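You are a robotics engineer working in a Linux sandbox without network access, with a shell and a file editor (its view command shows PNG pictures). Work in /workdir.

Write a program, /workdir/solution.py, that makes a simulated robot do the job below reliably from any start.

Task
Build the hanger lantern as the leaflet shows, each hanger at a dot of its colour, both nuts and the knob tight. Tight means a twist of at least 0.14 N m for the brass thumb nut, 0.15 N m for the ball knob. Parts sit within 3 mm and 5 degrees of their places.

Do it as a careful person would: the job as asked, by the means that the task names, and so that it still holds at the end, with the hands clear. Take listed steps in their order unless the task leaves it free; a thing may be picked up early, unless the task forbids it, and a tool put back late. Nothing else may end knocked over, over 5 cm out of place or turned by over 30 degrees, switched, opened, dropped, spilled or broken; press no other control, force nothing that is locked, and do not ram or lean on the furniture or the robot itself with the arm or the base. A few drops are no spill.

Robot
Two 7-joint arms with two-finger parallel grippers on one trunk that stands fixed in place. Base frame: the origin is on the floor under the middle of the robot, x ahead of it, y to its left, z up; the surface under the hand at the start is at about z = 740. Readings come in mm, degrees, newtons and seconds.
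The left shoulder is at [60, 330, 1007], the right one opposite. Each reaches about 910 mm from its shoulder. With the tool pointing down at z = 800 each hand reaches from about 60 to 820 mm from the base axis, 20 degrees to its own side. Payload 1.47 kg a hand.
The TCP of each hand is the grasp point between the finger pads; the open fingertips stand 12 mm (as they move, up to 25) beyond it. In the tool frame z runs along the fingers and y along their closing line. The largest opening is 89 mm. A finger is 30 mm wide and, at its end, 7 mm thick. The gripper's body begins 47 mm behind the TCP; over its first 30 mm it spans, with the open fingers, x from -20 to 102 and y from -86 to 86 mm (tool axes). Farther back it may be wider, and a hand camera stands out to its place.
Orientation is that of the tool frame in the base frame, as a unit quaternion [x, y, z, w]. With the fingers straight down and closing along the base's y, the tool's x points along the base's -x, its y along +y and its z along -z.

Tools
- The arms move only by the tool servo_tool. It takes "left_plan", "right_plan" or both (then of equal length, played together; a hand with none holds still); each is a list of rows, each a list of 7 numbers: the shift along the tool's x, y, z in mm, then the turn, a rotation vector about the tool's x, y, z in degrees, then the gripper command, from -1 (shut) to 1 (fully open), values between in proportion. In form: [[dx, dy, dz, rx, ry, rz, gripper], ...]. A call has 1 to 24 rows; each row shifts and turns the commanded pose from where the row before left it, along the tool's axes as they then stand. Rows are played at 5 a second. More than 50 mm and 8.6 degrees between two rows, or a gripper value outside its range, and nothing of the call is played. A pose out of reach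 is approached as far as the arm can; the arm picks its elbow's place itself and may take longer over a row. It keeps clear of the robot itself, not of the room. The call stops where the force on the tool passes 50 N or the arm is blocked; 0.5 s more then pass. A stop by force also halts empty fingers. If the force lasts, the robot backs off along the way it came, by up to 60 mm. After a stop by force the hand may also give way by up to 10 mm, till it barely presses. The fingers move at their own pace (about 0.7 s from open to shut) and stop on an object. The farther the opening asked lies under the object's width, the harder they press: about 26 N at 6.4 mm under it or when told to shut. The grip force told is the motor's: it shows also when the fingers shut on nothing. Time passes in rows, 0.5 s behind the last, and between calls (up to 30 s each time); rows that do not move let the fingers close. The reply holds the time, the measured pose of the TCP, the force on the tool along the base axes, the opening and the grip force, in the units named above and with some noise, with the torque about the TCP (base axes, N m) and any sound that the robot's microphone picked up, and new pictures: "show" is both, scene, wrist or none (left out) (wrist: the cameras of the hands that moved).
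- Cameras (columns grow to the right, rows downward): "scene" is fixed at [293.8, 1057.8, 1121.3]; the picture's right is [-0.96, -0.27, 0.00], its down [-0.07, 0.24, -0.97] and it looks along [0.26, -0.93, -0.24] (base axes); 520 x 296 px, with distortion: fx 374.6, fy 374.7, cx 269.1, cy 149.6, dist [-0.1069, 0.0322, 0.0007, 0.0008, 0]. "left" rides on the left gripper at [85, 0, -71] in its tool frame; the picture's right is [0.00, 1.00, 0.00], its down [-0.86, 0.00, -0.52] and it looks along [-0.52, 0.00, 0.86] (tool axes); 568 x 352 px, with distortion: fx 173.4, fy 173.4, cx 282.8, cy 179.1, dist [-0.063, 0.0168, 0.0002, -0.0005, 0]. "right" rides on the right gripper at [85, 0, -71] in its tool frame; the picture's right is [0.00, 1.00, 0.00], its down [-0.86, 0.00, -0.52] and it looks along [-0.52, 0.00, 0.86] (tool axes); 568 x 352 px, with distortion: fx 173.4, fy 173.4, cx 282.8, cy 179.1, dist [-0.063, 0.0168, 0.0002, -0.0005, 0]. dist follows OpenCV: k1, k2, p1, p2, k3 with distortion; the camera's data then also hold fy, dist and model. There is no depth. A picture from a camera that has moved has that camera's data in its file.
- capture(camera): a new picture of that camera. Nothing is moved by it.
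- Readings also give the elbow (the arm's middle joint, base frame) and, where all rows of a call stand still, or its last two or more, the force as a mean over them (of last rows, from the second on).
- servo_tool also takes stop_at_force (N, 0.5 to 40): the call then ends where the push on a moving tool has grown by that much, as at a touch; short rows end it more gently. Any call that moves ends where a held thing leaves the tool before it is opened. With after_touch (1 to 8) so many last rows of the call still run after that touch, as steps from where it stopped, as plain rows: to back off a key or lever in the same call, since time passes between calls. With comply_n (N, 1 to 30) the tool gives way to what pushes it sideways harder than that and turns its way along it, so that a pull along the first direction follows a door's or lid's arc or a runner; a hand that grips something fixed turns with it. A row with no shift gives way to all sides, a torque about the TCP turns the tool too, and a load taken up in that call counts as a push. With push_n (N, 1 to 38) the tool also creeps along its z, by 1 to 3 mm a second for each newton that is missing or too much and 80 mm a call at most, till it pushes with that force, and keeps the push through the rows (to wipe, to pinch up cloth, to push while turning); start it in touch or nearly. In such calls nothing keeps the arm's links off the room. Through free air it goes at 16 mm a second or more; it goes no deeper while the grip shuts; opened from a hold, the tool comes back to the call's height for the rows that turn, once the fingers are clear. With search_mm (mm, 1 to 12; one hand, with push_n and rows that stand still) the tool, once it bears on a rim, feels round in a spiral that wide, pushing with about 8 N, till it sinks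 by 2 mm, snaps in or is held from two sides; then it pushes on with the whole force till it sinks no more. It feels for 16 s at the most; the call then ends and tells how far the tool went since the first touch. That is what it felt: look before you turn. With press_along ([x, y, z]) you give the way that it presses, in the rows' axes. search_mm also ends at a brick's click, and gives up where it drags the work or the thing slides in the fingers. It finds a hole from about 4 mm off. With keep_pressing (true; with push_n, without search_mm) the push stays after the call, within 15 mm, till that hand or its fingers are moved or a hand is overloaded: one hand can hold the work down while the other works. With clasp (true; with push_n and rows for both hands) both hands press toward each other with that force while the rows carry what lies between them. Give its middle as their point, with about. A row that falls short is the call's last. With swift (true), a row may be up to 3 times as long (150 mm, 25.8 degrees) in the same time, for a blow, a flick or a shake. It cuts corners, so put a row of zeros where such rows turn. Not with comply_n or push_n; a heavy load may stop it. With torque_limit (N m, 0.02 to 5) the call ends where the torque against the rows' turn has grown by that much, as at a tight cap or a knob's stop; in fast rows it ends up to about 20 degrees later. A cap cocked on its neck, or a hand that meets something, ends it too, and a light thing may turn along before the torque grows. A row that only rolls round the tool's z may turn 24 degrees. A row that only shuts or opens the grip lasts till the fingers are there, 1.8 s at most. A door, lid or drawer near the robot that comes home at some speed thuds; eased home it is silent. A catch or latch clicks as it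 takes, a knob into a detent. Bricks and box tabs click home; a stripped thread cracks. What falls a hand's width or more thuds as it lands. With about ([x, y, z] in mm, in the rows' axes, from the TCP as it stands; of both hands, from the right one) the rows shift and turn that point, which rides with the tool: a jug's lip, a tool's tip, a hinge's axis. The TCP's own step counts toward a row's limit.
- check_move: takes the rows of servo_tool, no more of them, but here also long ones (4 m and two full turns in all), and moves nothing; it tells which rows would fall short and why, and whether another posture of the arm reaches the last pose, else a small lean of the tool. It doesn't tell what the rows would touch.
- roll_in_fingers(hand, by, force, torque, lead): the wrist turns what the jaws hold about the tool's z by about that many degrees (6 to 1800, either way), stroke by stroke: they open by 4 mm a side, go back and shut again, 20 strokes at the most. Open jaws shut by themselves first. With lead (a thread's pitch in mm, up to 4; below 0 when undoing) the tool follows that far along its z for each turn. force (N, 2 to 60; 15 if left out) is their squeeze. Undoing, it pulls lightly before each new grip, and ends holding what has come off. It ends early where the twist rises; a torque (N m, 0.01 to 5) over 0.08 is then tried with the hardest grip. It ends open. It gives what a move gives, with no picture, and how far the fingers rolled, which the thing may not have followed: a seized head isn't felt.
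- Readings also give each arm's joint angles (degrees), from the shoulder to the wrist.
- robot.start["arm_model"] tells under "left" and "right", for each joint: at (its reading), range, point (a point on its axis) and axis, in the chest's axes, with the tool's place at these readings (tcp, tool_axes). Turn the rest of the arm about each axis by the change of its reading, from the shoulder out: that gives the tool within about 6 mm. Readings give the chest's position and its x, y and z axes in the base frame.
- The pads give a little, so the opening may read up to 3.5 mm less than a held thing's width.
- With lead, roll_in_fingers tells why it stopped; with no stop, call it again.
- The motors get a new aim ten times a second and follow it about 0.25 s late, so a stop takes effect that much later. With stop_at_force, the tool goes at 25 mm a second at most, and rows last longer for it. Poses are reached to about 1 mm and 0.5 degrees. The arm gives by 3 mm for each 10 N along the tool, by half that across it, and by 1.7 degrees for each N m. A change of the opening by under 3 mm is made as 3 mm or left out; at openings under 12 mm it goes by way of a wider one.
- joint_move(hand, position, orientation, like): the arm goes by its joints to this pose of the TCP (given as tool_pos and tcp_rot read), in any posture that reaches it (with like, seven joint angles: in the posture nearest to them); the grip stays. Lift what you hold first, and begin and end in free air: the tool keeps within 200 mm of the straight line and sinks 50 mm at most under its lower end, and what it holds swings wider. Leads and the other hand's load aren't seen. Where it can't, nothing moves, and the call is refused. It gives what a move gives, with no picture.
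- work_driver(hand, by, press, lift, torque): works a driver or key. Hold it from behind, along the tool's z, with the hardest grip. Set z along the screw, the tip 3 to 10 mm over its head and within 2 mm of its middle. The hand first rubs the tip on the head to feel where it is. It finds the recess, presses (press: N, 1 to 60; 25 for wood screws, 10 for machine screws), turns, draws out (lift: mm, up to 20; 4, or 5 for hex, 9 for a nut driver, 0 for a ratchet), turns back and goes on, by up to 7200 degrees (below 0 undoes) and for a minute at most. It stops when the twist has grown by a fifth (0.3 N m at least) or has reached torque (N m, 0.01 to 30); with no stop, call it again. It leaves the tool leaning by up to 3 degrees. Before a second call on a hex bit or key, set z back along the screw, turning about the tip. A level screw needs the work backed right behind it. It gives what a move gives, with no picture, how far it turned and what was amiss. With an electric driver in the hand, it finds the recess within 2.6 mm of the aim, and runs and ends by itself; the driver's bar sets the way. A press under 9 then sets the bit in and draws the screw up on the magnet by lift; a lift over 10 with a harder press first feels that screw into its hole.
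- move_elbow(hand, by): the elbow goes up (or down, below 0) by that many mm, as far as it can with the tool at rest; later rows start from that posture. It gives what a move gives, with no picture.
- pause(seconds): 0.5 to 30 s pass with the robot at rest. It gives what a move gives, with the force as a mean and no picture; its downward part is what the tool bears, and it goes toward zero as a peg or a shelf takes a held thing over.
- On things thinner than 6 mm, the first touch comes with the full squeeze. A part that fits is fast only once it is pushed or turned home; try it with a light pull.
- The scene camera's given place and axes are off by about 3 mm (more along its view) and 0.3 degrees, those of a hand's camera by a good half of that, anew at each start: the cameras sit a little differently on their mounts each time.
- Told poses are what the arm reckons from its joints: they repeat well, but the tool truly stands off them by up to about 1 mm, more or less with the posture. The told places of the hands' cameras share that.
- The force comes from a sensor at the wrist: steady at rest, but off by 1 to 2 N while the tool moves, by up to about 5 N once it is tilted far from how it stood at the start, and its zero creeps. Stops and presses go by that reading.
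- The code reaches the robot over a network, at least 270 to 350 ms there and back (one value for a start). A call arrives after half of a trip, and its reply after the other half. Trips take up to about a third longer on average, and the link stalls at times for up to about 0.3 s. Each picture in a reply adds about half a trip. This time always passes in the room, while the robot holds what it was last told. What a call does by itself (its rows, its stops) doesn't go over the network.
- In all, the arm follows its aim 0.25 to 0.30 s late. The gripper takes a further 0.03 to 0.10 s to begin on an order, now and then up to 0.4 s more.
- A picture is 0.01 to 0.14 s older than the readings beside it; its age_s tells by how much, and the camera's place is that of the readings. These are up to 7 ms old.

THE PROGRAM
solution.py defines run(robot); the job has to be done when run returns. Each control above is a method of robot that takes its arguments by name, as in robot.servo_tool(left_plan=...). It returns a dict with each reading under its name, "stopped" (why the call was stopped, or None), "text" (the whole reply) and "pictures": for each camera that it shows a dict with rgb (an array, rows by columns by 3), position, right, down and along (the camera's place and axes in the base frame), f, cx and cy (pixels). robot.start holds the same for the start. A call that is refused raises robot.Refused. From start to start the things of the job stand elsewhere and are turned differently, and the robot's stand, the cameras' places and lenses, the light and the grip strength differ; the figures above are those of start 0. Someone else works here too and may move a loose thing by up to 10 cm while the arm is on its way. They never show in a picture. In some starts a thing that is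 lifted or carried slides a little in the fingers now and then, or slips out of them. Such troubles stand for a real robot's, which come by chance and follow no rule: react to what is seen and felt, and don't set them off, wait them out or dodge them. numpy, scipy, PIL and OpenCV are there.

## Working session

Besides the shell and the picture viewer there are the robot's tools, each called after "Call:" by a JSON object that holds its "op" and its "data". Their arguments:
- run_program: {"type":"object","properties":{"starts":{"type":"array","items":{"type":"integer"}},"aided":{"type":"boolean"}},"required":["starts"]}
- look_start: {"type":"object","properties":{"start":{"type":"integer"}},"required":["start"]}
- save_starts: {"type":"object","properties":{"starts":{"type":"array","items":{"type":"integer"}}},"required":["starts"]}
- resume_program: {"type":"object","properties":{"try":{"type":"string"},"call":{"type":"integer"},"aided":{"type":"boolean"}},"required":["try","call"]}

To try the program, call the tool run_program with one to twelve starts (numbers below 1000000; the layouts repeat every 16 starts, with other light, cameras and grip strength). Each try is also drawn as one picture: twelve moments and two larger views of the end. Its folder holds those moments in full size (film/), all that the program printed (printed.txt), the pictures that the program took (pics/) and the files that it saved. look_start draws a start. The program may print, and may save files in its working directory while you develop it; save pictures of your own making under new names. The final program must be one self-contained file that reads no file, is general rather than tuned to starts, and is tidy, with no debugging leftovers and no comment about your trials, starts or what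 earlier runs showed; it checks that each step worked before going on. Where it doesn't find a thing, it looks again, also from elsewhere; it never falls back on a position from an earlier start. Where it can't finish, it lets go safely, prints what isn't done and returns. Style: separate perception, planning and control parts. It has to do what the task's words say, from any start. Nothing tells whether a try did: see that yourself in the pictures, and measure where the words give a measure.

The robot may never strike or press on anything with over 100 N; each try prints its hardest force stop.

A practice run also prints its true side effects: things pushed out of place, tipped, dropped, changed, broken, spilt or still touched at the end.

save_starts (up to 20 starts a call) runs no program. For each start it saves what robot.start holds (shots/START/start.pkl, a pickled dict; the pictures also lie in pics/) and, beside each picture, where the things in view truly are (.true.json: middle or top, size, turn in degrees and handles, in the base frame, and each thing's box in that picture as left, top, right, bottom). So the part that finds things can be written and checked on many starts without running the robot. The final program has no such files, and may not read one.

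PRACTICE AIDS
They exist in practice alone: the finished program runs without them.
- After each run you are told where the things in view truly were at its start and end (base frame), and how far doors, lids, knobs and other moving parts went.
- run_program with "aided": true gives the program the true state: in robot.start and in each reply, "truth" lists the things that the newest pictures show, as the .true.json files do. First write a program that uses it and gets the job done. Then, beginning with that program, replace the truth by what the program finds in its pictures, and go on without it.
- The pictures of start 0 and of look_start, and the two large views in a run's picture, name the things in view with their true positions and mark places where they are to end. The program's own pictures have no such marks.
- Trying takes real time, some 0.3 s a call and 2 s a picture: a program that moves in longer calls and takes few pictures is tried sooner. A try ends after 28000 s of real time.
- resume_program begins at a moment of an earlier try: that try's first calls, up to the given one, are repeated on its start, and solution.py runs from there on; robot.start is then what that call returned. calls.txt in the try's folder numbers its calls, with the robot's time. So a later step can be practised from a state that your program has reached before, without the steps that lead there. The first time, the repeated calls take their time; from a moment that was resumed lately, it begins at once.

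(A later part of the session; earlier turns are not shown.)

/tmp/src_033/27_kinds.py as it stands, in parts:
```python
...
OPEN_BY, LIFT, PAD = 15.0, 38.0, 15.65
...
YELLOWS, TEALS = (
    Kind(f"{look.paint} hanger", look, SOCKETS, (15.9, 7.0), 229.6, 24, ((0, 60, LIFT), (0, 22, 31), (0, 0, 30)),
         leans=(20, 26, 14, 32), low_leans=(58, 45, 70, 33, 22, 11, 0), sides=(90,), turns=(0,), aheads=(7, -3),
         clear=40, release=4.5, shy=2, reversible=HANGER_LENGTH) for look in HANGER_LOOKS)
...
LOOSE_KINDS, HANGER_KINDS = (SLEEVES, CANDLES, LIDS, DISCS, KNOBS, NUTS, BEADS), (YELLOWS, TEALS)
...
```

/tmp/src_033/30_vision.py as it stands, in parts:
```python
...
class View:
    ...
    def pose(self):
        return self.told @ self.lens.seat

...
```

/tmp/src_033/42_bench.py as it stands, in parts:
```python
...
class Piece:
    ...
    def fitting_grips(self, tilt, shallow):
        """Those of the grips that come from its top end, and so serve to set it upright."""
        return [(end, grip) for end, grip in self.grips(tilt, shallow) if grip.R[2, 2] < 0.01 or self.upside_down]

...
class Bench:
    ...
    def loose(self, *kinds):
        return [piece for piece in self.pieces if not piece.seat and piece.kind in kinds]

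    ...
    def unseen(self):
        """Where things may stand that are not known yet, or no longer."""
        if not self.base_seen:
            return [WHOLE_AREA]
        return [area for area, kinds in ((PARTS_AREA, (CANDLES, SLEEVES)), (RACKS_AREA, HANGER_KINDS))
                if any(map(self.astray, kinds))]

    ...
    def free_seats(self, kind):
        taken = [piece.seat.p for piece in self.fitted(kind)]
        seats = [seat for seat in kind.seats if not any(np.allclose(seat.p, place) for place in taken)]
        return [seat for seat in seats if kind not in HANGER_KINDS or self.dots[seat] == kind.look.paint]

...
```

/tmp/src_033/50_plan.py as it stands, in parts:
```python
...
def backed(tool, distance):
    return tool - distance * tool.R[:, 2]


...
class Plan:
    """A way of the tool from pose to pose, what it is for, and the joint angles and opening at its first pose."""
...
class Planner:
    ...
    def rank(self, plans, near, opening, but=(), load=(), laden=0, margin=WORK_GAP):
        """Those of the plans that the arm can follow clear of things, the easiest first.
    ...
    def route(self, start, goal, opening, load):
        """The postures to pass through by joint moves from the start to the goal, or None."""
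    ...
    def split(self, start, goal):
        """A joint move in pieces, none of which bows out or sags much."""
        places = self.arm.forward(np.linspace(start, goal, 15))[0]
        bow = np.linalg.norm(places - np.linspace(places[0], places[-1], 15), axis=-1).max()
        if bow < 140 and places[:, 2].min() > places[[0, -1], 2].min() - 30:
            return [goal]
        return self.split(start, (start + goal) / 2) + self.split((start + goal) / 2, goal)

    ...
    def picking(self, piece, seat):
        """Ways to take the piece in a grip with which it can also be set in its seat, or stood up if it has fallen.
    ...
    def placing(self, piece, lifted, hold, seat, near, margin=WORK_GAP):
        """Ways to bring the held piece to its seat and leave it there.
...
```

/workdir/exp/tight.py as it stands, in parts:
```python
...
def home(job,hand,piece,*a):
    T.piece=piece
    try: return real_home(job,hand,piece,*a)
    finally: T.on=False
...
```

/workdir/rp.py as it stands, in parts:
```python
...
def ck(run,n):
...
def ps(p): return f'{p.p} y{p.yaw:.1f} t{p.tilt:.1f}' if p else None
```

```bash
cd /workdir && sed -n '630,668p' runs/034_start83/log.txt | cut -c1-190; echo ------; sed -n '108,200p' runs/034_start84/log.txt | cut -c1-170
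```

```text
== #359 737s add yellow hanger
 - #359 737s turn_lantern 45 5
  PLAN right az-44 l0 c7 [33, 28, 0, 67, 0, 84, 78] 0.5s
   #360 740s play1 r p[ 385.3 -273.  1132.1] e[ 0.2 -0.4  0.2] F[-0.4 -0.4  0.9] Tz0.01 gap73.9
   #361 743s jm r p[ 569.     6.3 1076.5] e[-0.2  0.2 -0.6] F[-0.4 -0.5  0.9] Tz0.00 gap73.9 q [33, 31, 0, 57, 0, 93, 78]
   #362 744s jm r p[ 569.     6.3 1038. ] e[-0.2  0.2  0.9] F[-0.3 -0.3  1.1] Tz0.00 gap73.9 q [33, 28, 0, 67, 0, 85, 78]
   #363 744s look right off [-0.3 -0.6 -0.1]
     lantern [569.2   6.  748.8] y0.3 t0.0 top [569.3   5.8 988.8] play [0.7 0.6] -0.1 sup 0.49 0.59
   #364 746s play1 r p[ 569.8    6.7 1035.9] e[0.3 0.5 0.1] F[-0.2 -0.5  0.8] Tz-0.01 gap73.9
   #365 748s play8 r p[ 569.4    6.5 1000. ] e[-0.1  0.3  0.2] F[-0.3 -0.6  1.1] Tz0.00 gap73.9
   #366 751s play10 r p[569.3   6.4 999.5] e[-0.2  0.2 -0.3] F[-0.3 -0.3  0.6] Tz0.01 gap73.9
   #367 753s play4 r p[ 568.7    6.7 1035.4] e[-0.8  0.5 -0.4] F[ 0.  -0.6  0.7] Tz0.00 gap73.9
   #368 753s look right off [-0.4 -0.2 -0.4]
     lantern [569.6   4.5 749. ] y43.1 t0.1 top [569.4   4.3 989. ] play [0.6 0.5] -0.1 sup 0.50 0.58
   #369 756s play5 r p[ 543.6  -10.4 1063.6] e[-0.8 -0.1 -0.2] F[-0.5 -0.3  0.7] Tz0.00 gap73.9
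Trying again, as no arm reaches there clear of other things.
== #369 756s add yellow hanger
 - #369 756s inspect yellow hanger [ 552.9 -220.8  752.4] y0.1 t1.2 False
   #370 758s play1 r p[ 544.3   -9.9 1063.8] e[-0.1  0.4  0. ] F[-0.1 -0.3  0.5] Tz0.00 gap30.4
   #371 761s jm r p[ 552.9 -112.9 1125.3] e[ 0.4 -0.4 -0.3] F[-0.1 -0.2  0.2] Tz0.00 gap30.4 q [28, 16, 4, 72, -19, 96, -40]
   #372 761s look right off [ 0.3 -0.6  0. ]
   #373 765s jm r p[ 460.2 -249.6 1122.5] e[-0.2 -0.1 -0.6] F[-0.3 -0.5  1. ] Tz0.02 gap30.4 q [8, -29, 0, 125, 8, 65, -147]
   #374 765s look right off [-0.3 -0.5 -0.8]
  SEARCH yellow 1 2 [ 572.1 -220.9  750. ] 30 0.2s 
      0.56 [ 553.9 -220.1  752.7] y0.1 t1.0
 - #374 765s turn_lantern 45 5
Trying again, as no arm reaches there clear of other things.
== #374 765s add yellow hanger
 - #374 765s inspect yellow hanger [ 553.9 -220.1  752.7] y0.1 t1.0 False
   #375 767s play1 r p[ 461.4 -248.8 1122.9] e[ 0.4 -0.2 -0.5] F[-0.4 -0.3  0.8] Tz0.01 gap30.4
   #376 767s look right off [ 0.1 -1.  -0.7]
   #377 771s jm r p[ 553.1 -111.8 1126.8] e[-0.1 -0.1  1. ] F[-0.2 -0.7  1.1] Tz0.01 gap30.4 q [32, 16, 0, 71, -18, 96, -41]
   #378 771s look right off [ 0.1 -0.4 -0.8]
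  SEARCH yellow 1 2 [ 572.8 -220.   750. ] 30 0.2s 
      0.57 [ 553.7 -219.9  752.5] y0.1 t1.1
 - #378 771s turn_lantern 45 5
Trying again, as no arm reaches there clear of other things.
== #378 771s add yellow hanger
 - #378 771s inspect yellow hanger [ 553.7 -219.9  752.5] y0.1 t1.1 False
------
== #53 119s add sleeve
 - #53 119s inspect sleeve [818.3 297.6 747. ] y-0.0 t0.0 False
   #54 121s play1 l p[593.  105.  870.5] e[ 0.4  0.1 -0.4] F[ 0.4 -0.1  1.9] Tz0.06 gap44.8
   #55 124s jm l p[ 565.5  116.8 1070.5] e[ 0.1  0.1 -0. ] F[ 0.5 -0.3  2.5] Tz0.12 gap44.8 q [26, -12, -1, 131, -69, 22, 82]
   #56 126s jm l p[724.6 244.4 976.4] e[ 0.2  0.6 -0.5] F[-0.1  0.2  1.4] Tz0.00 gap44.8 q [13, 20, -2, 103, -55, 31, 130]
   #57 126s look left off [-0.4  0.   0.2]
   #58 130s jm l p[762.1 211.  982.8] e[ 0.2 -0.7  0.4] F[0.2 1.  1.3] Tz-0.05 gap44.8 q [21, 47, 1, 56, -44, 76, 36]
   #59 130s look left off [-0.1 -0.2 -0.1]
  SEARCH pale 1 2 [818.3 297.6 747.3] 30 0.2s 
      0.60 [818.6 299.1 747. ] y0.0 t0.0
 - #59 130s take sleeve
   #60 135s play1 l p[761.9 211.5 982.3] e[ 0.  -0.2 -0.1] F[0.2 1.2 0.7] Tz-0.05 gap73.0
   #61 138s jm l p[819.7 219.7 919.8] e[-0.2  0.1  0.1] F[ 0.4 -0.6  1.6] Tz0.10 gap73.0 q [8, 40, 0, 86, -26, 15, 21]
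   #62 140s jm l p[763.4 374.8 996.8] e[0.1 0.4 0.6] F[0.8 1.2 2.3] Tz-0.08 gap73.0 q [-5, 33, -2, 115, -9, -47, 6]
   #63 141s jm l p[736.2 299.5 876.9] e[0.  0.4 0.7] F[0.5 0.4 1.3] Tz0.02 gap73.0 q [5, 48, -1, 116, 4, -63, -1]
   #64 141s look left off [-0.5 -0.3  0.1]
     measure sleeve [819.3 298.2 746.3] y0.0 t0.0 d [ 0.7 -0.9 -0.7] like 0.56
       truth frosted sleeve [820.0, 299.0, 816.0] 79.0 0 [749.0, 884.0]
   #65 143s play1 l p[737.2 298.5 875.4] e[ 0.3  0.3 -0.1] F[0.6 1.  2. ] Tz-0.07 gap73.0
   #66 146s play14 l p[800.8 298.9 861.4] e[ 0.4  0.7 -0.6] F[0.4 1.  2.3] Tz-0.06 gap73.0
   #67 148s play1 l p[800.5 298.  861.8] e[ 0.1 -0.2 -0.2] F[0.6 0.9 2.4] Tz-0.07 gap58.1
   #68 151s play4 l p[800.  298.4 900. ] e[-0.4  0.2  0. ] F[0.6 0.9 1.8] Tz-0.05 gap58.1
   #69 151s look left off [-0.7  0.1  0.2]
     hold [-108.9   -0.7   42.7] d [ 0.2 -0.7  0.3] rot [ 0.1 -0.2  0.3] sup 0.71 world [818.8 299.4 784.8] y-0.2 t0.6
       truth frosted sleeve [820.0, 300.0, 855.0] 79.0 0 [787.0, 923.0]
 - #69 151s bring
  PLAN left az-0 l78 c18 [45, 19, 0, 137, 51, -62, -19] 1.1s
   #70 156s jm l p[ 539.1  117.6 1206.6] e[-0.9  0.4  0.7] F[0.7 1.2 1.9] Tz-0.10 gap58.1 q [41, -6, 9, 121, 84, -48, -66]
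   #71 158s jm l p[ 567.5  105.  1005.3] e[ 0.1 -0.  -0.6] F[0.8 1.  1.8] Tz-0.08 gap58.1 q [43, 19, 2, 137, 52, -62, -20]
   #71 158s play0 l p[ 567.5  105.  1005.3] e[ 0.1 -0.  -0.6] F[0.8 1.  1.8] Tz-0.08 gap58.1
   #72 158s look left off [-0.4 -0.4 -0.4]
     hold [-108.9   -0.7   42.7] d [ 0.2 -0.7  0.2] rot [ 0.1 -0.2  0.3] sup 0.72 world [586.  105.6 890.1] y-0.0 t0.5
       truth frosted sleeve [587.0, 106.0, 960.0] 79.0 0 [892.0, 1027.0]
     lantern [666.2 105.2 747.7] y-0.2 t0.2 top [666.1 104.6 987.7] play [0. 0.] 0.0 sup 0.36
   #73 163s play16 l p[ 646.8  105.2 1004.9] e[ 0.2  0.3 -0.1] F[0.7 1.  1.9] Tz-0.08 gap58.1
   #74 163s look left off [-0.3  0.3 -0.2]
     hold [-108.9   -0.6   42.7] d [ 0.2 -0.6  0.3] rot [ 0.1 -0.2  0.3] sup 0.72 world [665.5 104.9 889.4] y-0.5 t0.1
       truth frosted sleeve [666.0, 106.0, 959.0] 79.0 0 [892.0, 1027.0]
     lantern [666.5 104.8 747.8] y-0.1 t0.1 top [666.7 104.5 987.8] play [0. 0.] 0.0 sup 0.34
   #75 170s play22 l p[646.8 104.5 898. ] e[-0.3 -0.2 -0.1] F[0.8 1.  2.1] Tz-0.08 gap58.1
   #76 170s look left off [-0.4 -0.   0.1]
     hold [-109.    -0.5   42.6] d [ 0.1 -0.5  0.2] rot [ 0.1 -0.3  0.3] sup 0.74 world [665.8 104.5 782.7] y0.0 t0.2
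       truth frosted sleeve [667.0, 105.0, 852.0] 80.0 0 [785.0, 920.0]
     lantern [666.7 104.5 746.7] y-0.2 t0.1 top [667.1 104.2 986.7] play [0. 0.] 0.0 sup 0.43
 - #76 170s lower
   #77 172s play2 l p[646.9 104.5 893.8] e[-0.5  0.  -0.3] F[0.4 1.1 2. ] Tz-0.08 gap58.1
   #78 175s TOUCH9 l p[647.8 104.1 884.1] e[ 0.4 -0.3 -0. ] F[0.6 1.  2.5] Tz-0.08 gap58.1
     HEIGHT -0.0
   #79 176s play3 l p[647.8 104.1 884.1] e[ 0.4 -0.3 -0. ] F[0.4 1.1 2.1] Tz-0.09 gap61.6
   #80 178s play7 l p[583.3 105.  897.4] e[-0.5  0.3 -0.1] F[0.4 1.  2.2] Tz-0.08 gap61.6
 - #80 178s confirm sleeve 0
   #81 178s look left off [-0.7  0.  -0.2]
     lantern [666.5 104.8 746.3] y-0.2 t0.2 top [667.2 104.2 986.3] play [0. 0.] 0.0 sup 0.57
     measure sleeve [666.3 103.9 768.6] y-0.2 t0.2 d [-0.3 -0.9  0.4] like 0.65
       truth frosted sleeve [667.0, 105.0, 838.0] 79.0 0 [771.0, 906.0]
== #81 178s add bead
 - #81 178s inspect bead [848.  144.3 747.8] y61.9 t90.0 False
   #82 181s play1 l p[583.5 105.1 897. ] e[-0.3  0.4 -0.5] F[0.5 1.1 2.2] Tz-0.10 gap35.7
   #83 186s jm l p[ 501.   141.  1217.6] e[0.2 0.4 0.6] F[0.4 0.9 2.2] Tz-0.06 gap35.7 q [47, -15, 5, 127, 88, -50, -70]
   #84 188s jm l p[ 709.6   47.9 1145.3] e[ 0.3 -0.7  0.2] F[0.5 0.1 2.2] Tz0.02 gap35.7 q [28, 14, 1, 100, 61, -2, -34]
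   #85 190s jm l p[784.9 169.4 924.9] e[-0.  -0.3 -0.6] F[ 0.5 -0.7  0.4] Tz0.07 gap35.7 q [7, 42, -1, 73, 40, 47, -1]
   #86 192s jm l p[785.3 169.6 817. ] e[ 0.4 -0.1  1.5] F[ 0.6 -0.7  0.7] Tz0.06 gap35.7 q [7, 51, 1, 75, 46, 38, -10]
   #87 192s look left off [0.1 0.3 1.5]
   #88 197s jm l p[828.3 177.8 831.9] e[ 0.2 -0.5  1. ] F[ 0.7 -0.6  1.4] Tz0.05 gap35.7 q [9, 58, 1, 61, 16, 38, -136]
   #89 197s look left off [-0.1 -0.5  2.2]
  SEARCH wood 20 2 [841.3 134.4 747.3] 30 4.7s
  SEARCH wood 20 2 [841.3 134.4 738.3] 140 6.5s
  SEARCH wood 20 2 [841.3 134.4 747.3] 140 6.0s
  SEARCH wood 20 2 [841.3 134.4 774.3] 140 7.6s
   #90 226s jm l p[799.6 147.8 873.8] e[-0.   0.4 -0.1] F[ 0.2 -0.7  0.8] Tz0.05 gap35.7 q [11, 57, -1, 51, 15, 57, -46]
   #91 226s look left off [0.1 0.3 0.3]
  SEARCH wood 20 1 [836.4 103.8 738.3] 130 2.7s
  SEARCH wood 20 1 [836.4 103.8 747.3] 130 2.6s
  SEARCH wood 20 1 [836.4 103.8 774.3] 130 3.3s 
      0.40 [699.5  46.4 784.9] y14.9 t90.0
 - #91 226s inspect bead [684.8  39.9 784.9] y14.9 t90.0 True
   #92 239s jm l p[799.3 147.2 912.3] e[-0.3 -0.6 -1.5] F[ 0.4 -0.7  0.8] Tz0.04 gap35.7 q [11, 56, -1, 47, 14, 63, -44]
   #93 242s jm l p[ 584.8   51.7 1103.6] e[ 0.8 -0.  -0.6] F[ 0.5 -0.2  1.4] Tz0.06 gap35.7 q [34, 4, 2, 101, -31, 54, -16]
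   #94 244s jm l p[611.1  38.2 903.8] e[ 0.7  0.6 -0.4] F[-0.1 -0.5  0.9] Tz0.08 gap35.7 q [34, 20, -1, 111, -47, 32, 4]
   #95 244s look left off [ 0.2  0.5 -0.5]
   #96 248s jm l p[592.5 -15.3 922.3] e[-0.3  0.1 -0.4] F[ 0.1 -0.4  1.4] Tz0.06 gap35.7 q [38, 21, -1, 104, -28, 36, 99]
   #97 250s jm l p[623.2  35.1 913.9] e[-0.9 -0.6  1.2] F[ 0.1 -0.5  1.3] Tz0.06 gap35.7 q [32, 21, -2, 106, -26, 32, 93]
   #98 250s look left off [-1.2 -0.5  1.1]
  SEARCH wood 20 2 [695.8  44.8 738.3] 30 0.0s
  SEARCH wood 20 2 [695.8  44.8 747.3] 30 0.0s
  SEARCH wood 20 2 [695.8  44.8 774.3] 30 4.5s
  SEARCH wood 20 2 [695.8  44.8 738.3] 140 5.3s
  SEARCH wood 20 2 [695.8  44.8 747.3] 140 4.8s
  SEARCH wood 20 2 [695.8  44.8 774.3] 140 4.8s
       truth wooden bead [571.0, 351.0, 757.0] -70.0 0 [749.0, 765.0]
       truth wooden bead [502.0, 199.0, 757.0] 101.0 0 [749.0, 765.0]
   #99 272s play1 l p[624.4  35.4 913.1] e[ 1.4  0.2 -0.7] F[ 0.1 -0.7  1.1] Tz0.07 gap0.0
   #100 273s jm l p[ 561.5   67.2 1043.9] e[ 0.3 -0.4  0. ] F[ 0.  -1.1  1.5] Tz0.10 gap0.0 q [32, 1, 0, 112, -21, 46, 86]
```

View /workdir/runs/034_start84/film.png

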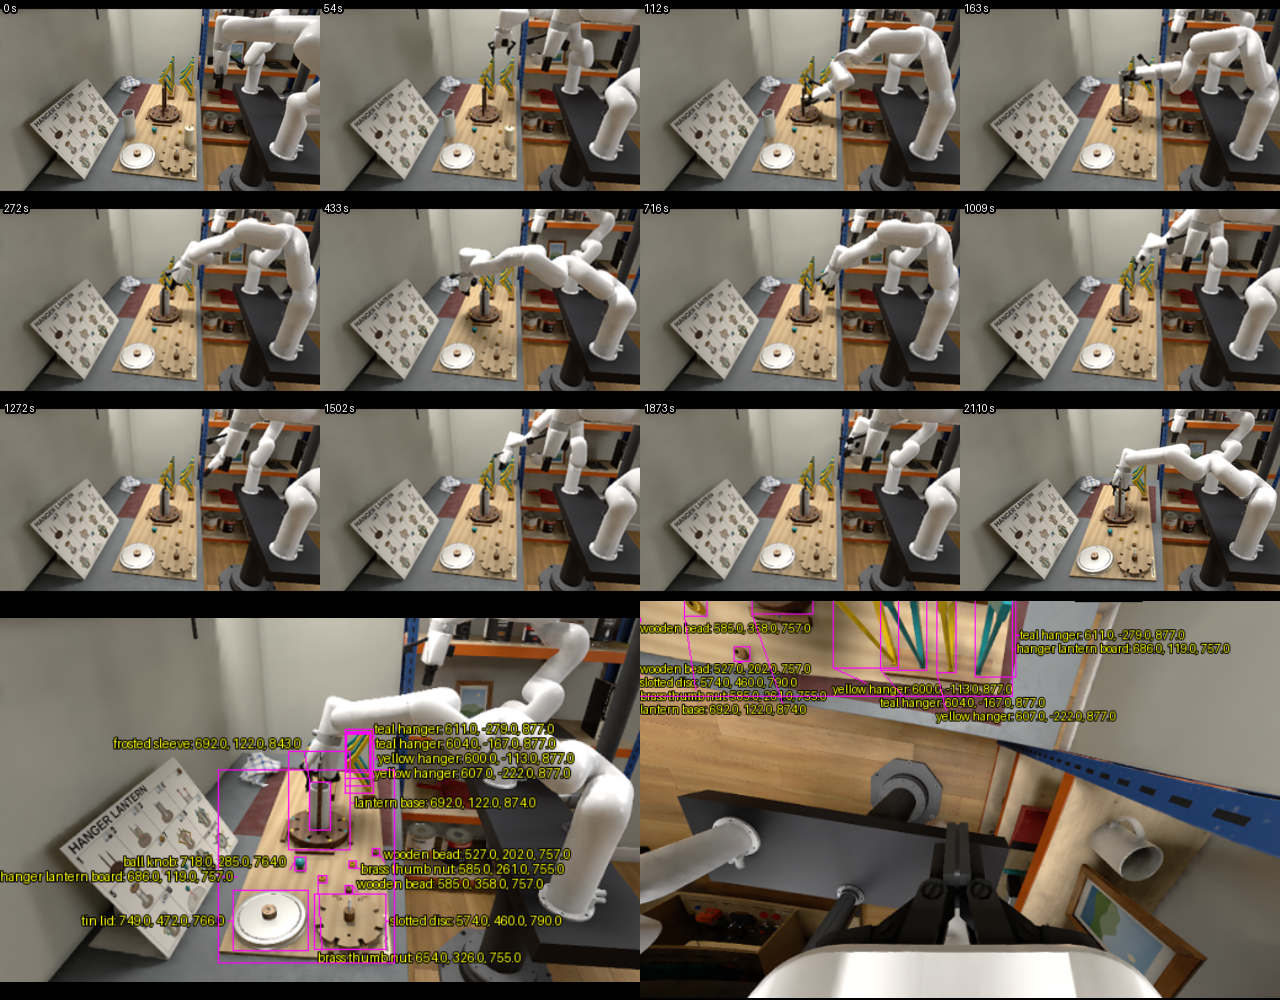

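```bash
cd /workdir && grep -A3 "SEARCH wood 20" runs/034_start84/log.txt | sed -n '1,5p' | cut -c1-120; grep "^      0\.\|inspect bead\|^Trying\|take bead" runs/034_start84/log.txt | sed -n '14,200p' | sed 's/  */ /g; s/ y-\?[0-9.]* t/ t/; s/Trying again, as //; s/inspect bead/I/' | awk '{printf "%s | ", $0} END {print ""}' | cut -c1-5000; echo; sed -n '1131,1150p' runs/034_start84/log.txt | cut -c1-200
```

```text
  SEARCH wood 20 4 [657.6 354.6 747.3] (250, 320) 7.2s 
      0.56 [495.8 205.9 756. ] y124.1 t90.0 
      0.30 [848.  144.3 747.8] y61.9 t90.0
   #17 41s jm l p[ 384.1  272.5 1131.6] e[-0.6 -0.2 -0.4] F[ 0.1 -0.5  0.6] Tz0.04 gap0.0 q [10, -36, 0, 124, 0, 82, 0]
--
 0.36 [ 651.4 -120.3 752.5] t1.5 |  0.48 [ 511.5 -284.9 752. ] t1.4  |  0.48 [ 652.6 -285.6 751.8] t1.1  |  0.44 [ 653.2 -176.2 752. ] t1.1  |  0.44 [ 512.9 -174.9 751.7] t0.4 |  0.50 [516.9 336.2 747.7] t0.0 |  0.60 [818.6 299.1 747. ] t0.0 |  - #81 178s I [848. 144.3 747.8] t90.0 False |  0.40 [699.5 46.4 784.9] t90.0 |  - #91 226s I [684.8 39.9 784.9] t90.0 True |  0.38 [602.8 87.3 786.1] t90.0 |  - #105 284s I [602.8 87.3 786.1] t90.0 True |  0.39 [633.2 45.9 784.6] t90.0 |  - #116 327s I [647.3 38.4 784.6] t90.0 True |  0.30 [652. 159.2 785.1] t90.0 |  - #122 346s I [652. 159.2 785.1] t90.0 True |  0.32 [788.5 24.8 750.7] t90.0 |  - #127 370s I [788.5 24.8 750.7] t90.0 True |  0.40 [634.9 -94. 757.5] t90.0 |  - #141 444s I [634.9 -94. 757.5] t90.0 True |  0.39 [694.9 31.8 790.3] t90.0 |  - #146 455s I [702.9 45.7 790.3] t90.0 True |  0.33 [723.4 73.9 784.7] t90.0 |  - #154 480s I [723.4 73.9 784.7] t90.0 True |  0.41 [697.7 50. 784.9] t90.0 | no arm reaches there clear of other things. |  - #160 501s I [697.7 50. 784.9] t90.0 True |  0.39 [638.9 159.4 784.4] t90.0 |  - #164 528s I [638.9 159.4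 784.4] t90.0 True |  0.39 [726.2 72.9 784.8] t90.0 |  - #175 576s I [726.2 72.9 784.8] t90.0 True |  0.41 [685. 40.2 785.7] t90.0 |  - #184 609s I [699.6 46.7 785.7] t90.0 True |  0.36 [648.3 172.4 783.9] t90.0 |  - #188 628s I [648.3 172.4 783.9] t90.0 True |  0.32 [632.5 46.4 785.4] t90.0 |  - #204 698s I [632.5 46.4 785.4] t90.0 True |  0.40 [640.2 -94.7 749.1] t90.0 |  - #217 750s I [640.2 -94.7 749.1] t90.0 True |  0.32 [518.3 -99.6 755. ] t90.0 |  - #222 761s I [ 531.9 -108.1 755. ] t90.0 True |  0.33 [ 643.1 -114.2 747.9] t90.0 |  - #226 780s I [ 652.9 -101.6 747.9] t90.0 True |  0.31 [638.1 -94.5 746.3] t90.0 |  - #237 831s I [ 650.4 -104.8 746.3] t90.0 True |  0.39 [528.3 -97.7 753.4] t90.0 |  0.38 [703.2 47.5 788. ] t90.0 |  - #245 849s I [ 522.3 -112.5 753.4] t90.0 True |  0.37 [ 640.4 -104.8 746.4] t0.0 |  - #250 871s I [ 640.4 -104.8 746.4] t0.0 True |  0.32 [ 569.2 -346.4 738.7] t90.0 |  - #262 927s I [ 584.8 -343.1 738.7] t90.0 True |  0.37 [ 612.8 -345.9 741. ] t90.0 |  - #267 942s I [ 612.8 -345.9 741. ] t90.0 True |  0.32 [ 598. -349.9 749.3] t90.0 | no arm reaches there clear of other things. |  - #270 952s I [ 598. -349.9 749.3] t90.0 True |  0.31 [ 539.1 -349.7 747.8] t90.0 |  - #272 971s I [ 555. -348.6 747.8] t90.0 True |  0.35 [ 679.3 -350.1 742.6] t90.0 |  - #276 981s I [ 679.3 -350.1 742.6] t90.0 True |  0.32 [ 564.4 -346.8 738.9] t90.0 |  - #280 1023s I [ 579.8 -342.4 738.9] t90.0 True |  0.33 [ 687.9 -347. 740.1] t90.0 |  0.31 [ 521.9 -279.7 756.5] t90.0 |  - #284 1036s I [ 687.9 -347. 740.1] t90.0 True |  0.37 [ 686. -342.9 740.7] t90.0 | no arm reaches there clear of other things. |  - #288 1064s I [ 686. -342.9 740.7] t90.0 True |  0.32 [ 620.2 -344.5 738.9] t90.0 |  - #292 1100s I [ 636.2 -344.5 738.9] t90.0 True |  0.34 [ 656. -346.4 742.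 ] t90.0 | no arm reaches there clear of other things. |  - #298 1116s I [ 656. -346.4 742. ] t90.0 True |  0.31 [ 638.2 -343.3 737.9] t90.0 |  - #306 1168s I [ 622.4 -345.5 737.9] t90.0 True |  0.30 [ 634.9 -347.1 740.8] t90.0 | no arm reaches there clear of other things. |  - #311 1188s I [ 634.9 -347.1 740.8] t90.0 True |  0.35 [ 638.2 -344.2 742.6] t90.0 | no arm reaches there clear of other things. |  - #317 1218s I [ 638.2 -344.2 742.6] t90.0 True |  0.31 [ 581.6 -345.2 742.3] t90.0 |  - #321 1243s I [ 581.6 -345.2 742.3] t90.0 True |  0.32 [ 554.6 -345.6 742. ] t90.0 |  - #327 1274s I [ 554.6 -345.6 742. ] t90.0 True |  0.37 [ 639.8 -283.3 755.7] t90.0 | no arm reaches there clear of other things. |  - #335 1298s I [ 634.9 -268.1 755.7] t90.0 True |  0.31 [ 526.9 -185.6 759. ] t90.0 |  - #339 1334s I [ 526.9 -185.6 759. ] t90.0 True |  0.38 [629.6 -98.3 758. ] t90.0 |  - #344 1351s I [629.6 -98.3 758. ] t90.0 True |  0.42 [701.6 47. 783.6] t90.0 |  - #351 1372s I [689.3 36.8 783.6] t90.0 True |  0.35 [ 477.9 -343.9 739.1] t90.0 |  0.34 [ 641. -309.2 749.7] t90.0 |  - #376 1459s I [ 493.8 -345. 739.1] t90.0 True |  0.33 [ 633.2 -344.1 738.6] t90.0 |  0.33 [ 717.2 -346.5 738.8] t90.0 |  - #387 1512s I [ 732.9 -343.2 738.8] t90.0 True |  0.31 [ 568.5 -352.5 751.2] t90.0 |  0.32 [ 647.1 -300.3 747.4] t90.0 |  - #390 1524s I [ 631.2 -298.1 747.4] t90.0 True |  0.30 [ 561.3 -347.7 745.1] t90.0 |  - #395 1545s I [ 577.2 -345.4 745.1] t90.0 True |  0.36 [ 551.4 -345.3 742.5] t90.0 | no arm reaches there clear of other things. |  - #402 1574s I [ 551.4 -345.3 742.5] t90.0 True |  0.32 [ 479.2 -349.3 741.9] t90.0 |  - #408 1606s I [ 479.2 -349.3 741.9] t90.0 True |  0.31 [ 631.4 -347.3 738.9] t90.0 |  0.34 [ 493.9 -346.5 739.1] t90.0 |  - #417 1671s I [ 478.1 -344.2 739.1]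 t90.0 True |  0.36 [ 620.6 -350.2 743.5] t90.0 |  - #421 1685s I [ 620.6 -350.2 743.5] t90.0 True |  0.32 [ 609.8 -348.9 749.6] t90.0 | no arm reaches there clear of other things. |  - #424 1706s I [ 609.8 -348.9 749.6] t90.0 True |  0.32 [ 593.8 -348.8 747.2] t90.0 |  0.32 [ 593.8

== #504 2087s add bead
 - #504 2087s inspect bead [747.2  17.7 755.3] y83.0 t90.0 True
   #505 2106s jm l p[662.8   1.2 980. ] e[-0.2  0.3  0.5] F[ 0.7 -0.1  1.8] Tz0.05 gap36.1 q [37, 28, -2, 87, -36, 48, 87]
   #506 2108s jm l p[ 637.2   15.1 1068.2] e[ 0.5 -0.2 -1.3] F[ 1.2 -0.1  1.9] Tz0.07 gap36.1 q [37, 19, -1, 86, -33, 57, 82]
   #507 2109s jm l p[723.1 -10.2 836.4] e[ 0.4  0.  -0.9] F[ 5.1 -1.5  3.1] Tz-0.25 gap36.1 q [33, 62, -4, 46, -12, 64, 118]
   #508 2109s look left off [ 0.3 -0.4 -0.1]
  SEARCH wood 20 1 [749.3  29.5 738.3] 30 0.0s
  SEARCH wood 20 1 [749.3  29.5 747.3] 30 1.8s
  SEARCH wood 20 1 [749.3  29.5 774.3] 30 0.8s
  SEARCH wood 20 1 [749.3  29.5 738.3] 140 2.4s
  SEARCH wood 20 1 [749.3  29.5 747.3] 140 2.2s 
      0.34 [702.6 -94.6 746.8] y-156.0 t90.0
  SEARCH wood 20 1 [749.3  29.5 774.3] 140 3.0s
 - #508 2109s inspect bead [717.2 -88.1 746.8] y-156.0 t90.0 True
Trying again, as there is no free way for the left arm.
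Traceback (most recent call last):
  File "solution.py", line 2330, in run
    job.build()
    ~~~~~~~~~^^
  File "solution.py", line 2003, in build
```

```bash
cd /workdir && grep -A3 "SEARCH wood 20" runs/034_start70/log.txt | sed -n '1,4p' | cut -c1-120; sed -n '162,1565p' runs/034_start70/log.txt | grep "^      0\.\|inspect bead\|^Trying\|take bead" | sed 's/  */ /g; s/ y-\?[0-9.]* t/ t/; s/Trying again, as //; s/inspect bead/I/' | awk '{printf "%s | ", $0} END {print ""}' | cut -c1-4500; sed -n '2473,2514p' runs/034_start70/log.txt | grep -v " jm \| play" | cut -c1-160
```

```text
  SEARCH wood 20 4 [657.6 205.6 749.3] (250, 320) 8.2s 
      0.47 [501.8  65.2 758.1] y116.5 t90.0
   #18 47s jm l p[ 385.6  272.5 1132. ] e[ 0.6 -0.1 -0.1] F[-0.3 -0.3  0.2] Tz0.00 gap0.0 q [10, -36, 0, 124, 0, 81, 0]
   #19 49s play5 r p[ 234.  -544.2 1234.1] e[ 0.  -0.1 -0.1] F[-0.5  0.4 -0.2] Tz0.00 gap88.8
 0.37 [606.7 -8.8 791.9] t90.0 |  - #85 188s I [599.7 -23.2 791.9] t90.0 True |  0.34 [ 526.6 -287.6 760. ] t90.0 |  - #102 257s I [ 526.6 -287.6 760. ] t90.0 True |  0.31 [ 671. -249.7 750. ] t90.0 |  - #107 288s I [ 674.9 -265.2 750. ] t90.0 True |  0.34 [ 688.4 -351.5 756.3] t90.0 |  - #112 311s I [ 684.6 -367. 756.3] t90.0 True |  0.33 [ 492.5 -246.6 758.7] t90.0 |  - #116 341s I [ 492.5 -246.6 758.7] t90.0 True |  0.32 [ 557.9 -493.4 750.7] t90.0 |  - #131 408s I [ 573.7 -495.6 750.7] t90.0 True |  0.35 [ 622.8 -492.3 744.3] t90.0 |  0.33 [ 534.6 -454. 755.3] t90.0 |  - #137 425s I [ 622.8 -492.3 744.3] t90.0 True |  0.37 [ 490.1 -498. 744.1] t90.0 |  0.31 [ 661.4 -393.1 754.8] t90.0 |  - #141 454s I [ 490.1 -498. 744.1] t90.0 True |  0.35 [ 582.8 -495.6 744.6] t90.0 |  0.33 [ 509.6 -417.7 762.3] t90.0 | no arm reaches there clear of other things. |  - #145 486s I [ 582.8 -495.6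 744.6] t90.0 True |  0.34 [ 633.5 -491.8 744.4] t90.0 |  0.35 [ 668.8 -439.2 750.3] t90.0 |  - #150 524s I [ 677.8 -452.5 750.3] t90.0 True |  0.36 [ 726.9 -494.2 751. ] t90.0 |  0.31 [ 525.2 -453.3 760.3] t90.0 |  - #155 560s I [ 726.9 -494.2 751. ] t90.0 True |  0.32 [ 807.2 -500.7 753. ] t90.0 | no arm reaches there clear of other things. |  - #159 587s I [ 807.2 -500.7 753. ] t90.0 True |  0.36 [ 706.4 -493.2 742.4] t90.0 |  0.34 [ 721.5 -495.6 742.9] t90.0 |  - #163 624s I [ 706.4 -493.2 742.4] t90.0 True |  0.34 [ 632.8 -496.5 743.8] t90.0 |  - #168 665s I [ 632.8 -496.5 743.8] t90.0 True |  0.35 [ 705.9 -491.6 744.4] t90.0 |  0.34 [ 657.1 -400.8 760.7] t90.0 | no arm reaches there clear of other things. |  - #173 698s I [ 705.9 -491.6 744.4] t90.0 True |  0.36 [ 608.9 -496.9 743.5] t90.0 |  - #181 744s I [ 608.9 -496.9 743.5] t90.0 True |  0.35 [ 696.7 -491.7 744. ] t90.0 |  0.32 [ 528. -445.6 757.8] t90.0 |  - #186 780s I [ 696.7 -491.7 744. ] t90.0 True |  0.35 [ 628.5 -495.7 743.4] t90.0 | no arm reaches there clear of other things. |  - #192 815s I [ 628.5 -495.7 743.4] t90.0 True |  0.35 [ 731.8 -490.5 742.6] t90.0 |  0.36 [ 651. -417. 760.8] t90.0 |  - #197 856s I [ 657. -402.2 760.8] t90.0 True |  0.36 [ 659.9 -493.6 741.2] t90.0 |  0.31 [ 712.7 -492.7 749.1] t90.0 |  - #205 896s I [ 675.9 -494.7 741.2] t90.0 True |  0.31 [ 716.1 -495.3 750.6] t90.0 |  - #211 951s I [ 700.2 -493. 750.6] t90.0 True |  0.32 [ 493.8 -494.4 751.2] t90.0 |  - #228 1032s I [ 493.8 -494.4 751.2] t90.0 True |  0.36 [ 592.5 -497.3 744.9] t90.0 |  - #233 1044s I [ 592.5 -497.3 744.9] t90.0 True |  0.34 [ 675.8 -490.8 743.7] t90.0 |  - #238 1070s I [ 675.8 -490.8 743.7] t90.0 True |  0.32 [ 526.6 -286.6 760.1] t90.0 |  - #252 1149s I [ 526.6 -286.6 760.1] t90.0 True |  0.34 [ 671.8 -250.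 749.9] t90.0 |  - #257 1179s I [ 674.6 -265.7 749.9] t90.0 True |  0.37 [ 646.1 -111.3 789.7] t90.0 |  - #265 1220s I [ 631.5 -104.8 789.7] t90.0 True |  0.31 [ 649.3 -111.6 789.3] t90.0 |  - #272 1254s take bead | the bead is no longer where it was. |  - #276 1260s I [ 649.3 -111.6 789.3] t90.0 True |  0.31 [ 648.5 -111.1 789.7] t90.0 |  - #287 1302s take bead | the bead is no longer where it was. |  - #291 1309s I [ 648.5 -111.1 789.7] t90.0 True |  0.33 [ 526.9 -286.3 761.3] t90.0 |  - #305 1352s I [ 526.9 -286.3 761.3] t90.0 True |  0.31 [ 503.6 -299.2 757.6] t90.0 |  - #310 1370s I [ 503.6 -299.2 757.6] t90.0 True |  0.34 [ 480.7 -490.8 744.2] t90.0 |  - #327 1437s I [ 480.7 -490.8 744.2] t90.0 True |  0.34 [ 570.9 -491.9 744.8] t90.0 |  - #332 1453s I [ 570.9 -491.9 744.8] t90.0 True |  0.36 [ 682.2 -496.7 744.1] t90.0 |  - #336 1479s I [ 682.2 -496.7 744.1] t90.0 True |  0.33 [ 634.8 -493.6 745.2] t90.0 |  - #342 1544s I [ 634.8 -493.6 745.2] t90.0 True |  0.30 [ 534.6 -497.2 753.2] t90.0 |  - #346 1560s I [ 534.6 -497.2 753.2] t90.0 True |  0.32 [ 802.7 -493.1 744.4] t90.0 |  - #356 1634s I [ 802.7 -493.1 744.4] t90.0 True |  0.36 [ 676.3 -496.3 742.6] t90.0 |  - #360 1649s I [ 676.3 -496.3 742.6] t90.0 True |  0.34 [ 779.1 -500.1 752.2] t90.0 |  - #364 1682s I [ 779.1 -500.1 752.2] t90.0 True |  0.36 [ 705.9 -496.2 743.1] t90.0 | no arm reaches there clear of other things. |  - #368 1716s I [ 705.9 -496.2 743.1] t90.0 True |  0.35 [ 609.7 -496.7 743.7] t90.0 |  - #372 1752s I [ 609.7 -496.7 743.7] t90.0 True |  0.31 [ 530.5 -500.4 753.1] t90.0 |  - #376 1783s I [ 530.5 -500.4 753.1] t90.0 True |  0.32 [ 641.9 -477.6 751. ] t90.0 | no arm reaches there clear of other things. |  - #380 1816s I [ 641.9 -477.6 751. ] t90.0 True |  0.34 [ 674.3 -447.9 757.2] t90.0
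== #1186 4369s add lid
 - #1186 4369s turn_lantern 0 8
 - #1186 4369s inspect lid [743.8 303.7 748.8] y0.0 t0.6 False
   #1191 4378s look left off [0.8 0.3 0.1]
   #1193 4381s look left off [ 1.   0.6 -0.1]
  SEARCH pale 1 2 [743.7 303.8 749.3] 30 0.2s 
      0.52 [743.3 303.8 751.3] y-0.0 t1.6
 - #1193 4381s take lid
   #1196 4389s look left off [-0.4  0.7 -0.1]
     measure lid [743.3 302.8 749.7] y-0.0 t1.3 d [ 0.  -1.1 -1.6] like 0.61
       truth tin lid [744.0, 303.0, 766.0] -90.0 0 [749.0, 783.0]
   #1201 4397s look left off [-0.3  0.5 -0.1]
     hold [-11.9   0.2  43.5] d [-0.   0.2  0.1] rot [-0.4  0.4 -0.1] sup 0.57 world [743.3 303.1 787.4] y0.1 t0.6
       truth tin lid [743.0, 303.0, 804.0] -90.0 0 [787.0, 821.0]
 - #1201 4397s bring
 - #1201 4397s put_back
   #1203 4400s look left off [-0.1  0.6  0. ]
     hold [-12.    0.2  43.6] d [-0.1  0.2  0.1] rot [-0.3  0.4 -0.1] sup 0.58 world [743.4 304.1 789.1] y-0.1 t1.3
       truth tin lid [743.0, 304.0, 805.0] -90.0 1 [786.0, 825.0]
   #1205 4407s TOUCH22 l p[743.7 302.  796.1] e[ 0.6 -0.5  0. ] F[-0.8 -0.8  0.1] Tz-0.02 gap32.1
     HEIGHT -0.4
Trying again, as no arm reaches there clear of other things.
== #1207 4411s add lid
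 - #1207 4411s turn_lantern 0 8
 - #1207 4411s inspect lid [743.3 302.8 749.7] y-0.0 t1.3 True
```

```bash
cd /workdir && cat > t60.py <<'EOF'
from rp import *
j=ck('034_start83',378);b=j.bench;h=j.right;pl=h.planner
piece=min(b.loose(YELLOWS),key=lambda p:np.linalg.norm(p.pose.p-b.site.p))
yaws={s:b.site.yaw+j.STATION-s.yaw for s in b.free_seats(YELLOWS)};seat=min(yaws,key=lambda s:((yaws[s]-b.lantern.yaw)+30)%360)
print(ps(piece.pose),ps(b.lantern),ps(b.site),[ps(p.pose) for p in b.loose(*HANGER_KINDS)],[ (p.kind.name,p.pose.p) for p in b.pieces if not p.seat and p.kind not in HANGER_KINDS],b.unseen())
b.setbacks=0
print('picking',len(pl.picking(piece,seat)))
for tilt in YELLOWS.leans:
    plans=[Plan([backed(f@g,40),f@g,f@g+LIFT*Z],(f,g)) for f,g in piece.fitting_grips(tilt,0)]
    for m in (1.2,0,-2,-50):
        r=pl.rank(plans,pl.home.q,YELLOWS.width+OPEN_BY,but=[piece],margin=m)
        if r: break
    print(tilt,'pick margin',m,len(r))
    for pick in r:
        f,g=pick.aim
        for m in (1.2,0.6,0,-1,-2,-50):
            o=pl.placing(piece,f+LIFT*Z,g.inv,seat,pick.q,m)
            if o: break
        print('   place margin',m,len(o),o and pl.route(h.posture,pick.q,pick.opening,[]) is not None)
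EOF
python t60.py
```

```text
[ 553.67 -219.91  752.49] y0.1 t1.1 [569.56   4.47 749.01] y43.1 t0.1 [568.01   4.51 750.  ] y0.0 t0.0 ['[ 413.51 -220.03  752.43] y-0.2 t1.0', '[ 552.72 -330.85  752.27] y0.2 t1.2', '[ 553.26 -386.28  752.22] y0.1 t1.0', '[ 413.87 -275.67  752.21] y-0.1 t0.9', '[ 552.93 -275.51  752.11] y-0.0 t1.2', '[ 413.03 -386.13  752.89] y0.0 t1.1', '[ 553.67 -219.91  752.49] y0.1 t1.1'] [('lid', array([644.06, 353.17, 749.83])), ('knob', array([593.36, 187.48, 750.23]))] [Solid(pose=Pose(p=array([ -50., -315.,  129.]), R=array([[1., 0., 0.],
       [0., 1., 0.],
       [0., 0., 1.]])), half=array([160., 125., 129.]), round=False)]
picking 0
20 pick margin -50 2
   place margin -50 3 True
   place margin -50 3 True
26 pick margin -50 2
   place margin -50 3 True
   place margin -50 3 True
14 pick margin -50 2
   place margin -50 3 True
   place margin -50 3 True
32 pick margin -50 2
   place margin -50 3 True
   place margin -50 3 True
```

```bash
cd /workdir && python - <<'EOF'
import glob,re,numpy as np
T=[];
for r in sorted(glob.glob('runs/03[0-4]_start*')):
    L=open(r+'/log.txt').read().split('\n')
    last=None
    for i,l in enumerate(L):
        if re.match(r'  SEARCH wood 20 [12] .* 30 ',l) and re.match(r'      0\.',L[i+1]): last=(float(L[i+1].split()[0]),l.split()[3],L[i+1].split('[')[1].split(']')[0].split())
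        if 'take bead' in l and last:
            ok=any('hold' in k for k in L[i+1:i+22])
            if ok: T.append((last[0],r[5:8]+':'+r[14:],round(float(last[2][0])),round(float(last[2][1])),round(float(last[2][2]))))
            last=None
T.sort();print(len(T),T[:22])
for r in sorted(glob.glob('runs/03[0-4]_start*')):
    L=open(r+'/log.txt').read().split('\n')
    i=next(i for i,l in enumerate(L) if l.startswith('  SEARCH wood 20 4'))
    s=[k.split()[0] for k in L[i+1:i+3] if k.startswith('      0.')]
    print(r[14:],','.join(s),end='; ')
print()
for r in sorted(glob.glob('runs/03[0-4]_start*')):
    L=open(r+'/log.txt').read().split('\n')
    o=[]
    for c in('yellow','teal 1'):
        i=[i for i,l in enumerate(L) if re.match(rf'  SEARCH {c}.*\(170, 140\)',l)][0]
        s=[float(k.split()[0]) for k in L[i+1:i+5] if k.startswith('      0.')];o.append(f'{len(s)}:{min(s):.2f}')
    print(r[14:],*o,end='; ')
EOF
echo; grep -A10 "SEARCH yellow 1 4" runs/034_start83/log.txt | head -10 | cut -c1-90; grep -n "F\[" runs/034_start84/log.txt | awk '{match($0,/F\[[^]]*\]/); s=substr($0,RSTART+2,RLENGTH-3); split(s,a," "); if (a[1]^2+a[2]^2+a[3]^2>20) print}' | cut -c1-170 | head; grep -n "truth wooden bead \[5[0-9]*.0, [12]" runs/034_start84/log.txt | awk '{print $1,$5,$6}' | uniq -f1
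```

```text
88 [(0.34, '031:56', 367, 284, 750), (0.36, '032:70', 853, 119, 742), (0.39, '034:96', 405, 138, 749), (0.4, '032:75', 479, 185, 749), (0.42, '030:53', 366, 284, 750), (0.42, '030:54', 844, 120, 751), (0.42, '032:70', 847, 121, 751), (0.43, '032:77', 581, 361, 749), (0.43, '033:85', 367, 283, 750), (0.43, '034:91', 479, 186, 749), (0.44, '032:70', 505, 58, 749), (0.44, '032:72', 367, 285, 749), (0.44, '032:75', 480, 186, 750), (0.44, '033:81', 377, 77, 750), (0.44, '033:86', 860, 119, 751), (0.44, '033:95', 452, 114, 749), (0.45, '030:53', 435, 61, 750), (0.45, '032:64', 406, 137, 750), (0.45, '033:88', 367, 284, 750), (0.45, '034:70', 844, 120, 751), (0.45, '034:96', 381, 244, 749), (0.46, '031:63', 452, 114, 750)]
50 0.41,0.40; 53 0.40,0.39; 54 0.45,0.37; 61 0.60,0.54; 17 0.43,0.38; 25 0.47,0.40; 52 0.56,0.40; 56 0.52,0.37; 58 0.44,0.43; 59 0.63,0.44; 60 0.52,0.43; 63 0.40,0.36; 64 0.38,0.35; 66 0.47,0.41; 67 0.48,0.42; 68 0.58,0.39; 70 0.49; 71 0.45,0.45; 72 0.61,0.41; 74 0.46,0.44; 75 0.48,0.41; 77 0.46,0.41; 78 0.47,0.40; 79 0.51,0.46; 68 0.60,0.38; 71 0.45,0.44; 80 0.39,0.39; 81 0.47,0.41; 82 0.46,0.43; 85 0.42,0.33; 86 0.46,0.35; 87 0.49,0.43; 88 0.58,0.39; 90 0.47,0.45; 94 0.43,0.39; 95 0.40,0.36; 70 0.47; 83 0.50,0.42; 84 0.56,0.30; 89 0.53,0.42; 91 0.50,0.39; 92 0.59,0.47; 93 0.43,0.40; 96 0.37,0.35; 
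50 4:0.50 4:0.50; 53 4:0.48 4:0.50; 54 4:0.48 4:0.53; 61 4:0.48 4:0.52; 17 4:0.43 4:0.49; 25 4:0.45 4:0.51; 52 4:0.41 4:0.44; 56 4:0.47 4:0.56; 58 4:0.48 4:0.54; 59 4:0.46 4:0.49; 60 4:0.44 4:0.45; 63 4:0.46 4:0.53; 64 4:0.38 4:0.46; 66 4:0.44 4:0.50; 67 4:0.38 4:0.46; 68 4:0.39 4:0.46; 70 4:0.46 4:0.55; 71 4:0.45 4:0.52; 72 4:0.42 4:0.51; 74 4:0.40 4:0.50; 75 4:0.41 4:0.49; 77 4:0.43 4:0.50; 78 4:0.42 4:0.51; 79 4:0.40 4:0.48; 68 4:0.38 4:0.46; 71 4:0.46 4:0.51; 80 4:0.40 4:0.47; 81 4:0.36 4:0.46; 82 4:0.45 4:0.48; 85 4:0.42 4:0.47; 86 4:0.42 4:0.51; 87 4:0.47 4:0.54; 88 4:0.40 4:0.44; 90 4:0.37 4:0.45; 94 4:0.38 4:0.46; 95 4:0.38 4:0.49; 70 4:0.46 4:0.55; 83 4:0.38 3:0.36; 84 4:0.36 4:0.44; 89 4:0.42 4:0.50; 91 4:0.42 4:0.47; 92 4:0.40 4:0.44; 93 4:0.45 4:0.52; 96 4:0.38 4:0.46; 
  SEARCH yellow 1 4 [ 508.  -305.5  750. ] (170, 140) 2.2s 
      0.55 [ 413.5 -220.   752.4] y-0.2 t1.0 
      0.53 [ 552.9 -220.8  752.4] y0.1 t1.2 
      0.43 [ 552.7 -330.8  752.3] y0.2 t1.2 
      0.38 [ 553.3 -386.3  752.2] y0.1 t1.0
  SEARCH teal 1 4 [ 508.  -305.5  750. ] (170, 140) 3.0s 
      0.53 [ 413.9 -275.7  752.2] y-0.1 t0.9 
      0.52 [ 552.9 -275.5  752.1] y-0.0 t1.2 
      0.36 [ 413.  -386.1  752.9] y0.0 t1.1
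   #27 72s play1 r p[ 548.6   48.6 1048.3] e[ 0.2 -0.3  0.3] F[-0.2  0.   0.1] Tz0.01 gap0
1092:   #488 2032s jm l p[737.4 122.3 924. ] e[0.4 2.2 3.3] F[2.6 2.  4.5] Tz-0.10 gap38.4 q [8, 60, 4, 36, 22, 85, 12]
1135:   #507 2109s jm l p[723.1 -10.2 836.4] e[ 0.4  0.  -0.9] F[ 5.1 -1.5  3.1] Tz-0.25 gap36.1 q [33, 62, -4, 46, -12, 64, 118]
198: [502.0, 199.0,
1071: [528.0, 201.0,
1129: [527.0, 202.0,
```

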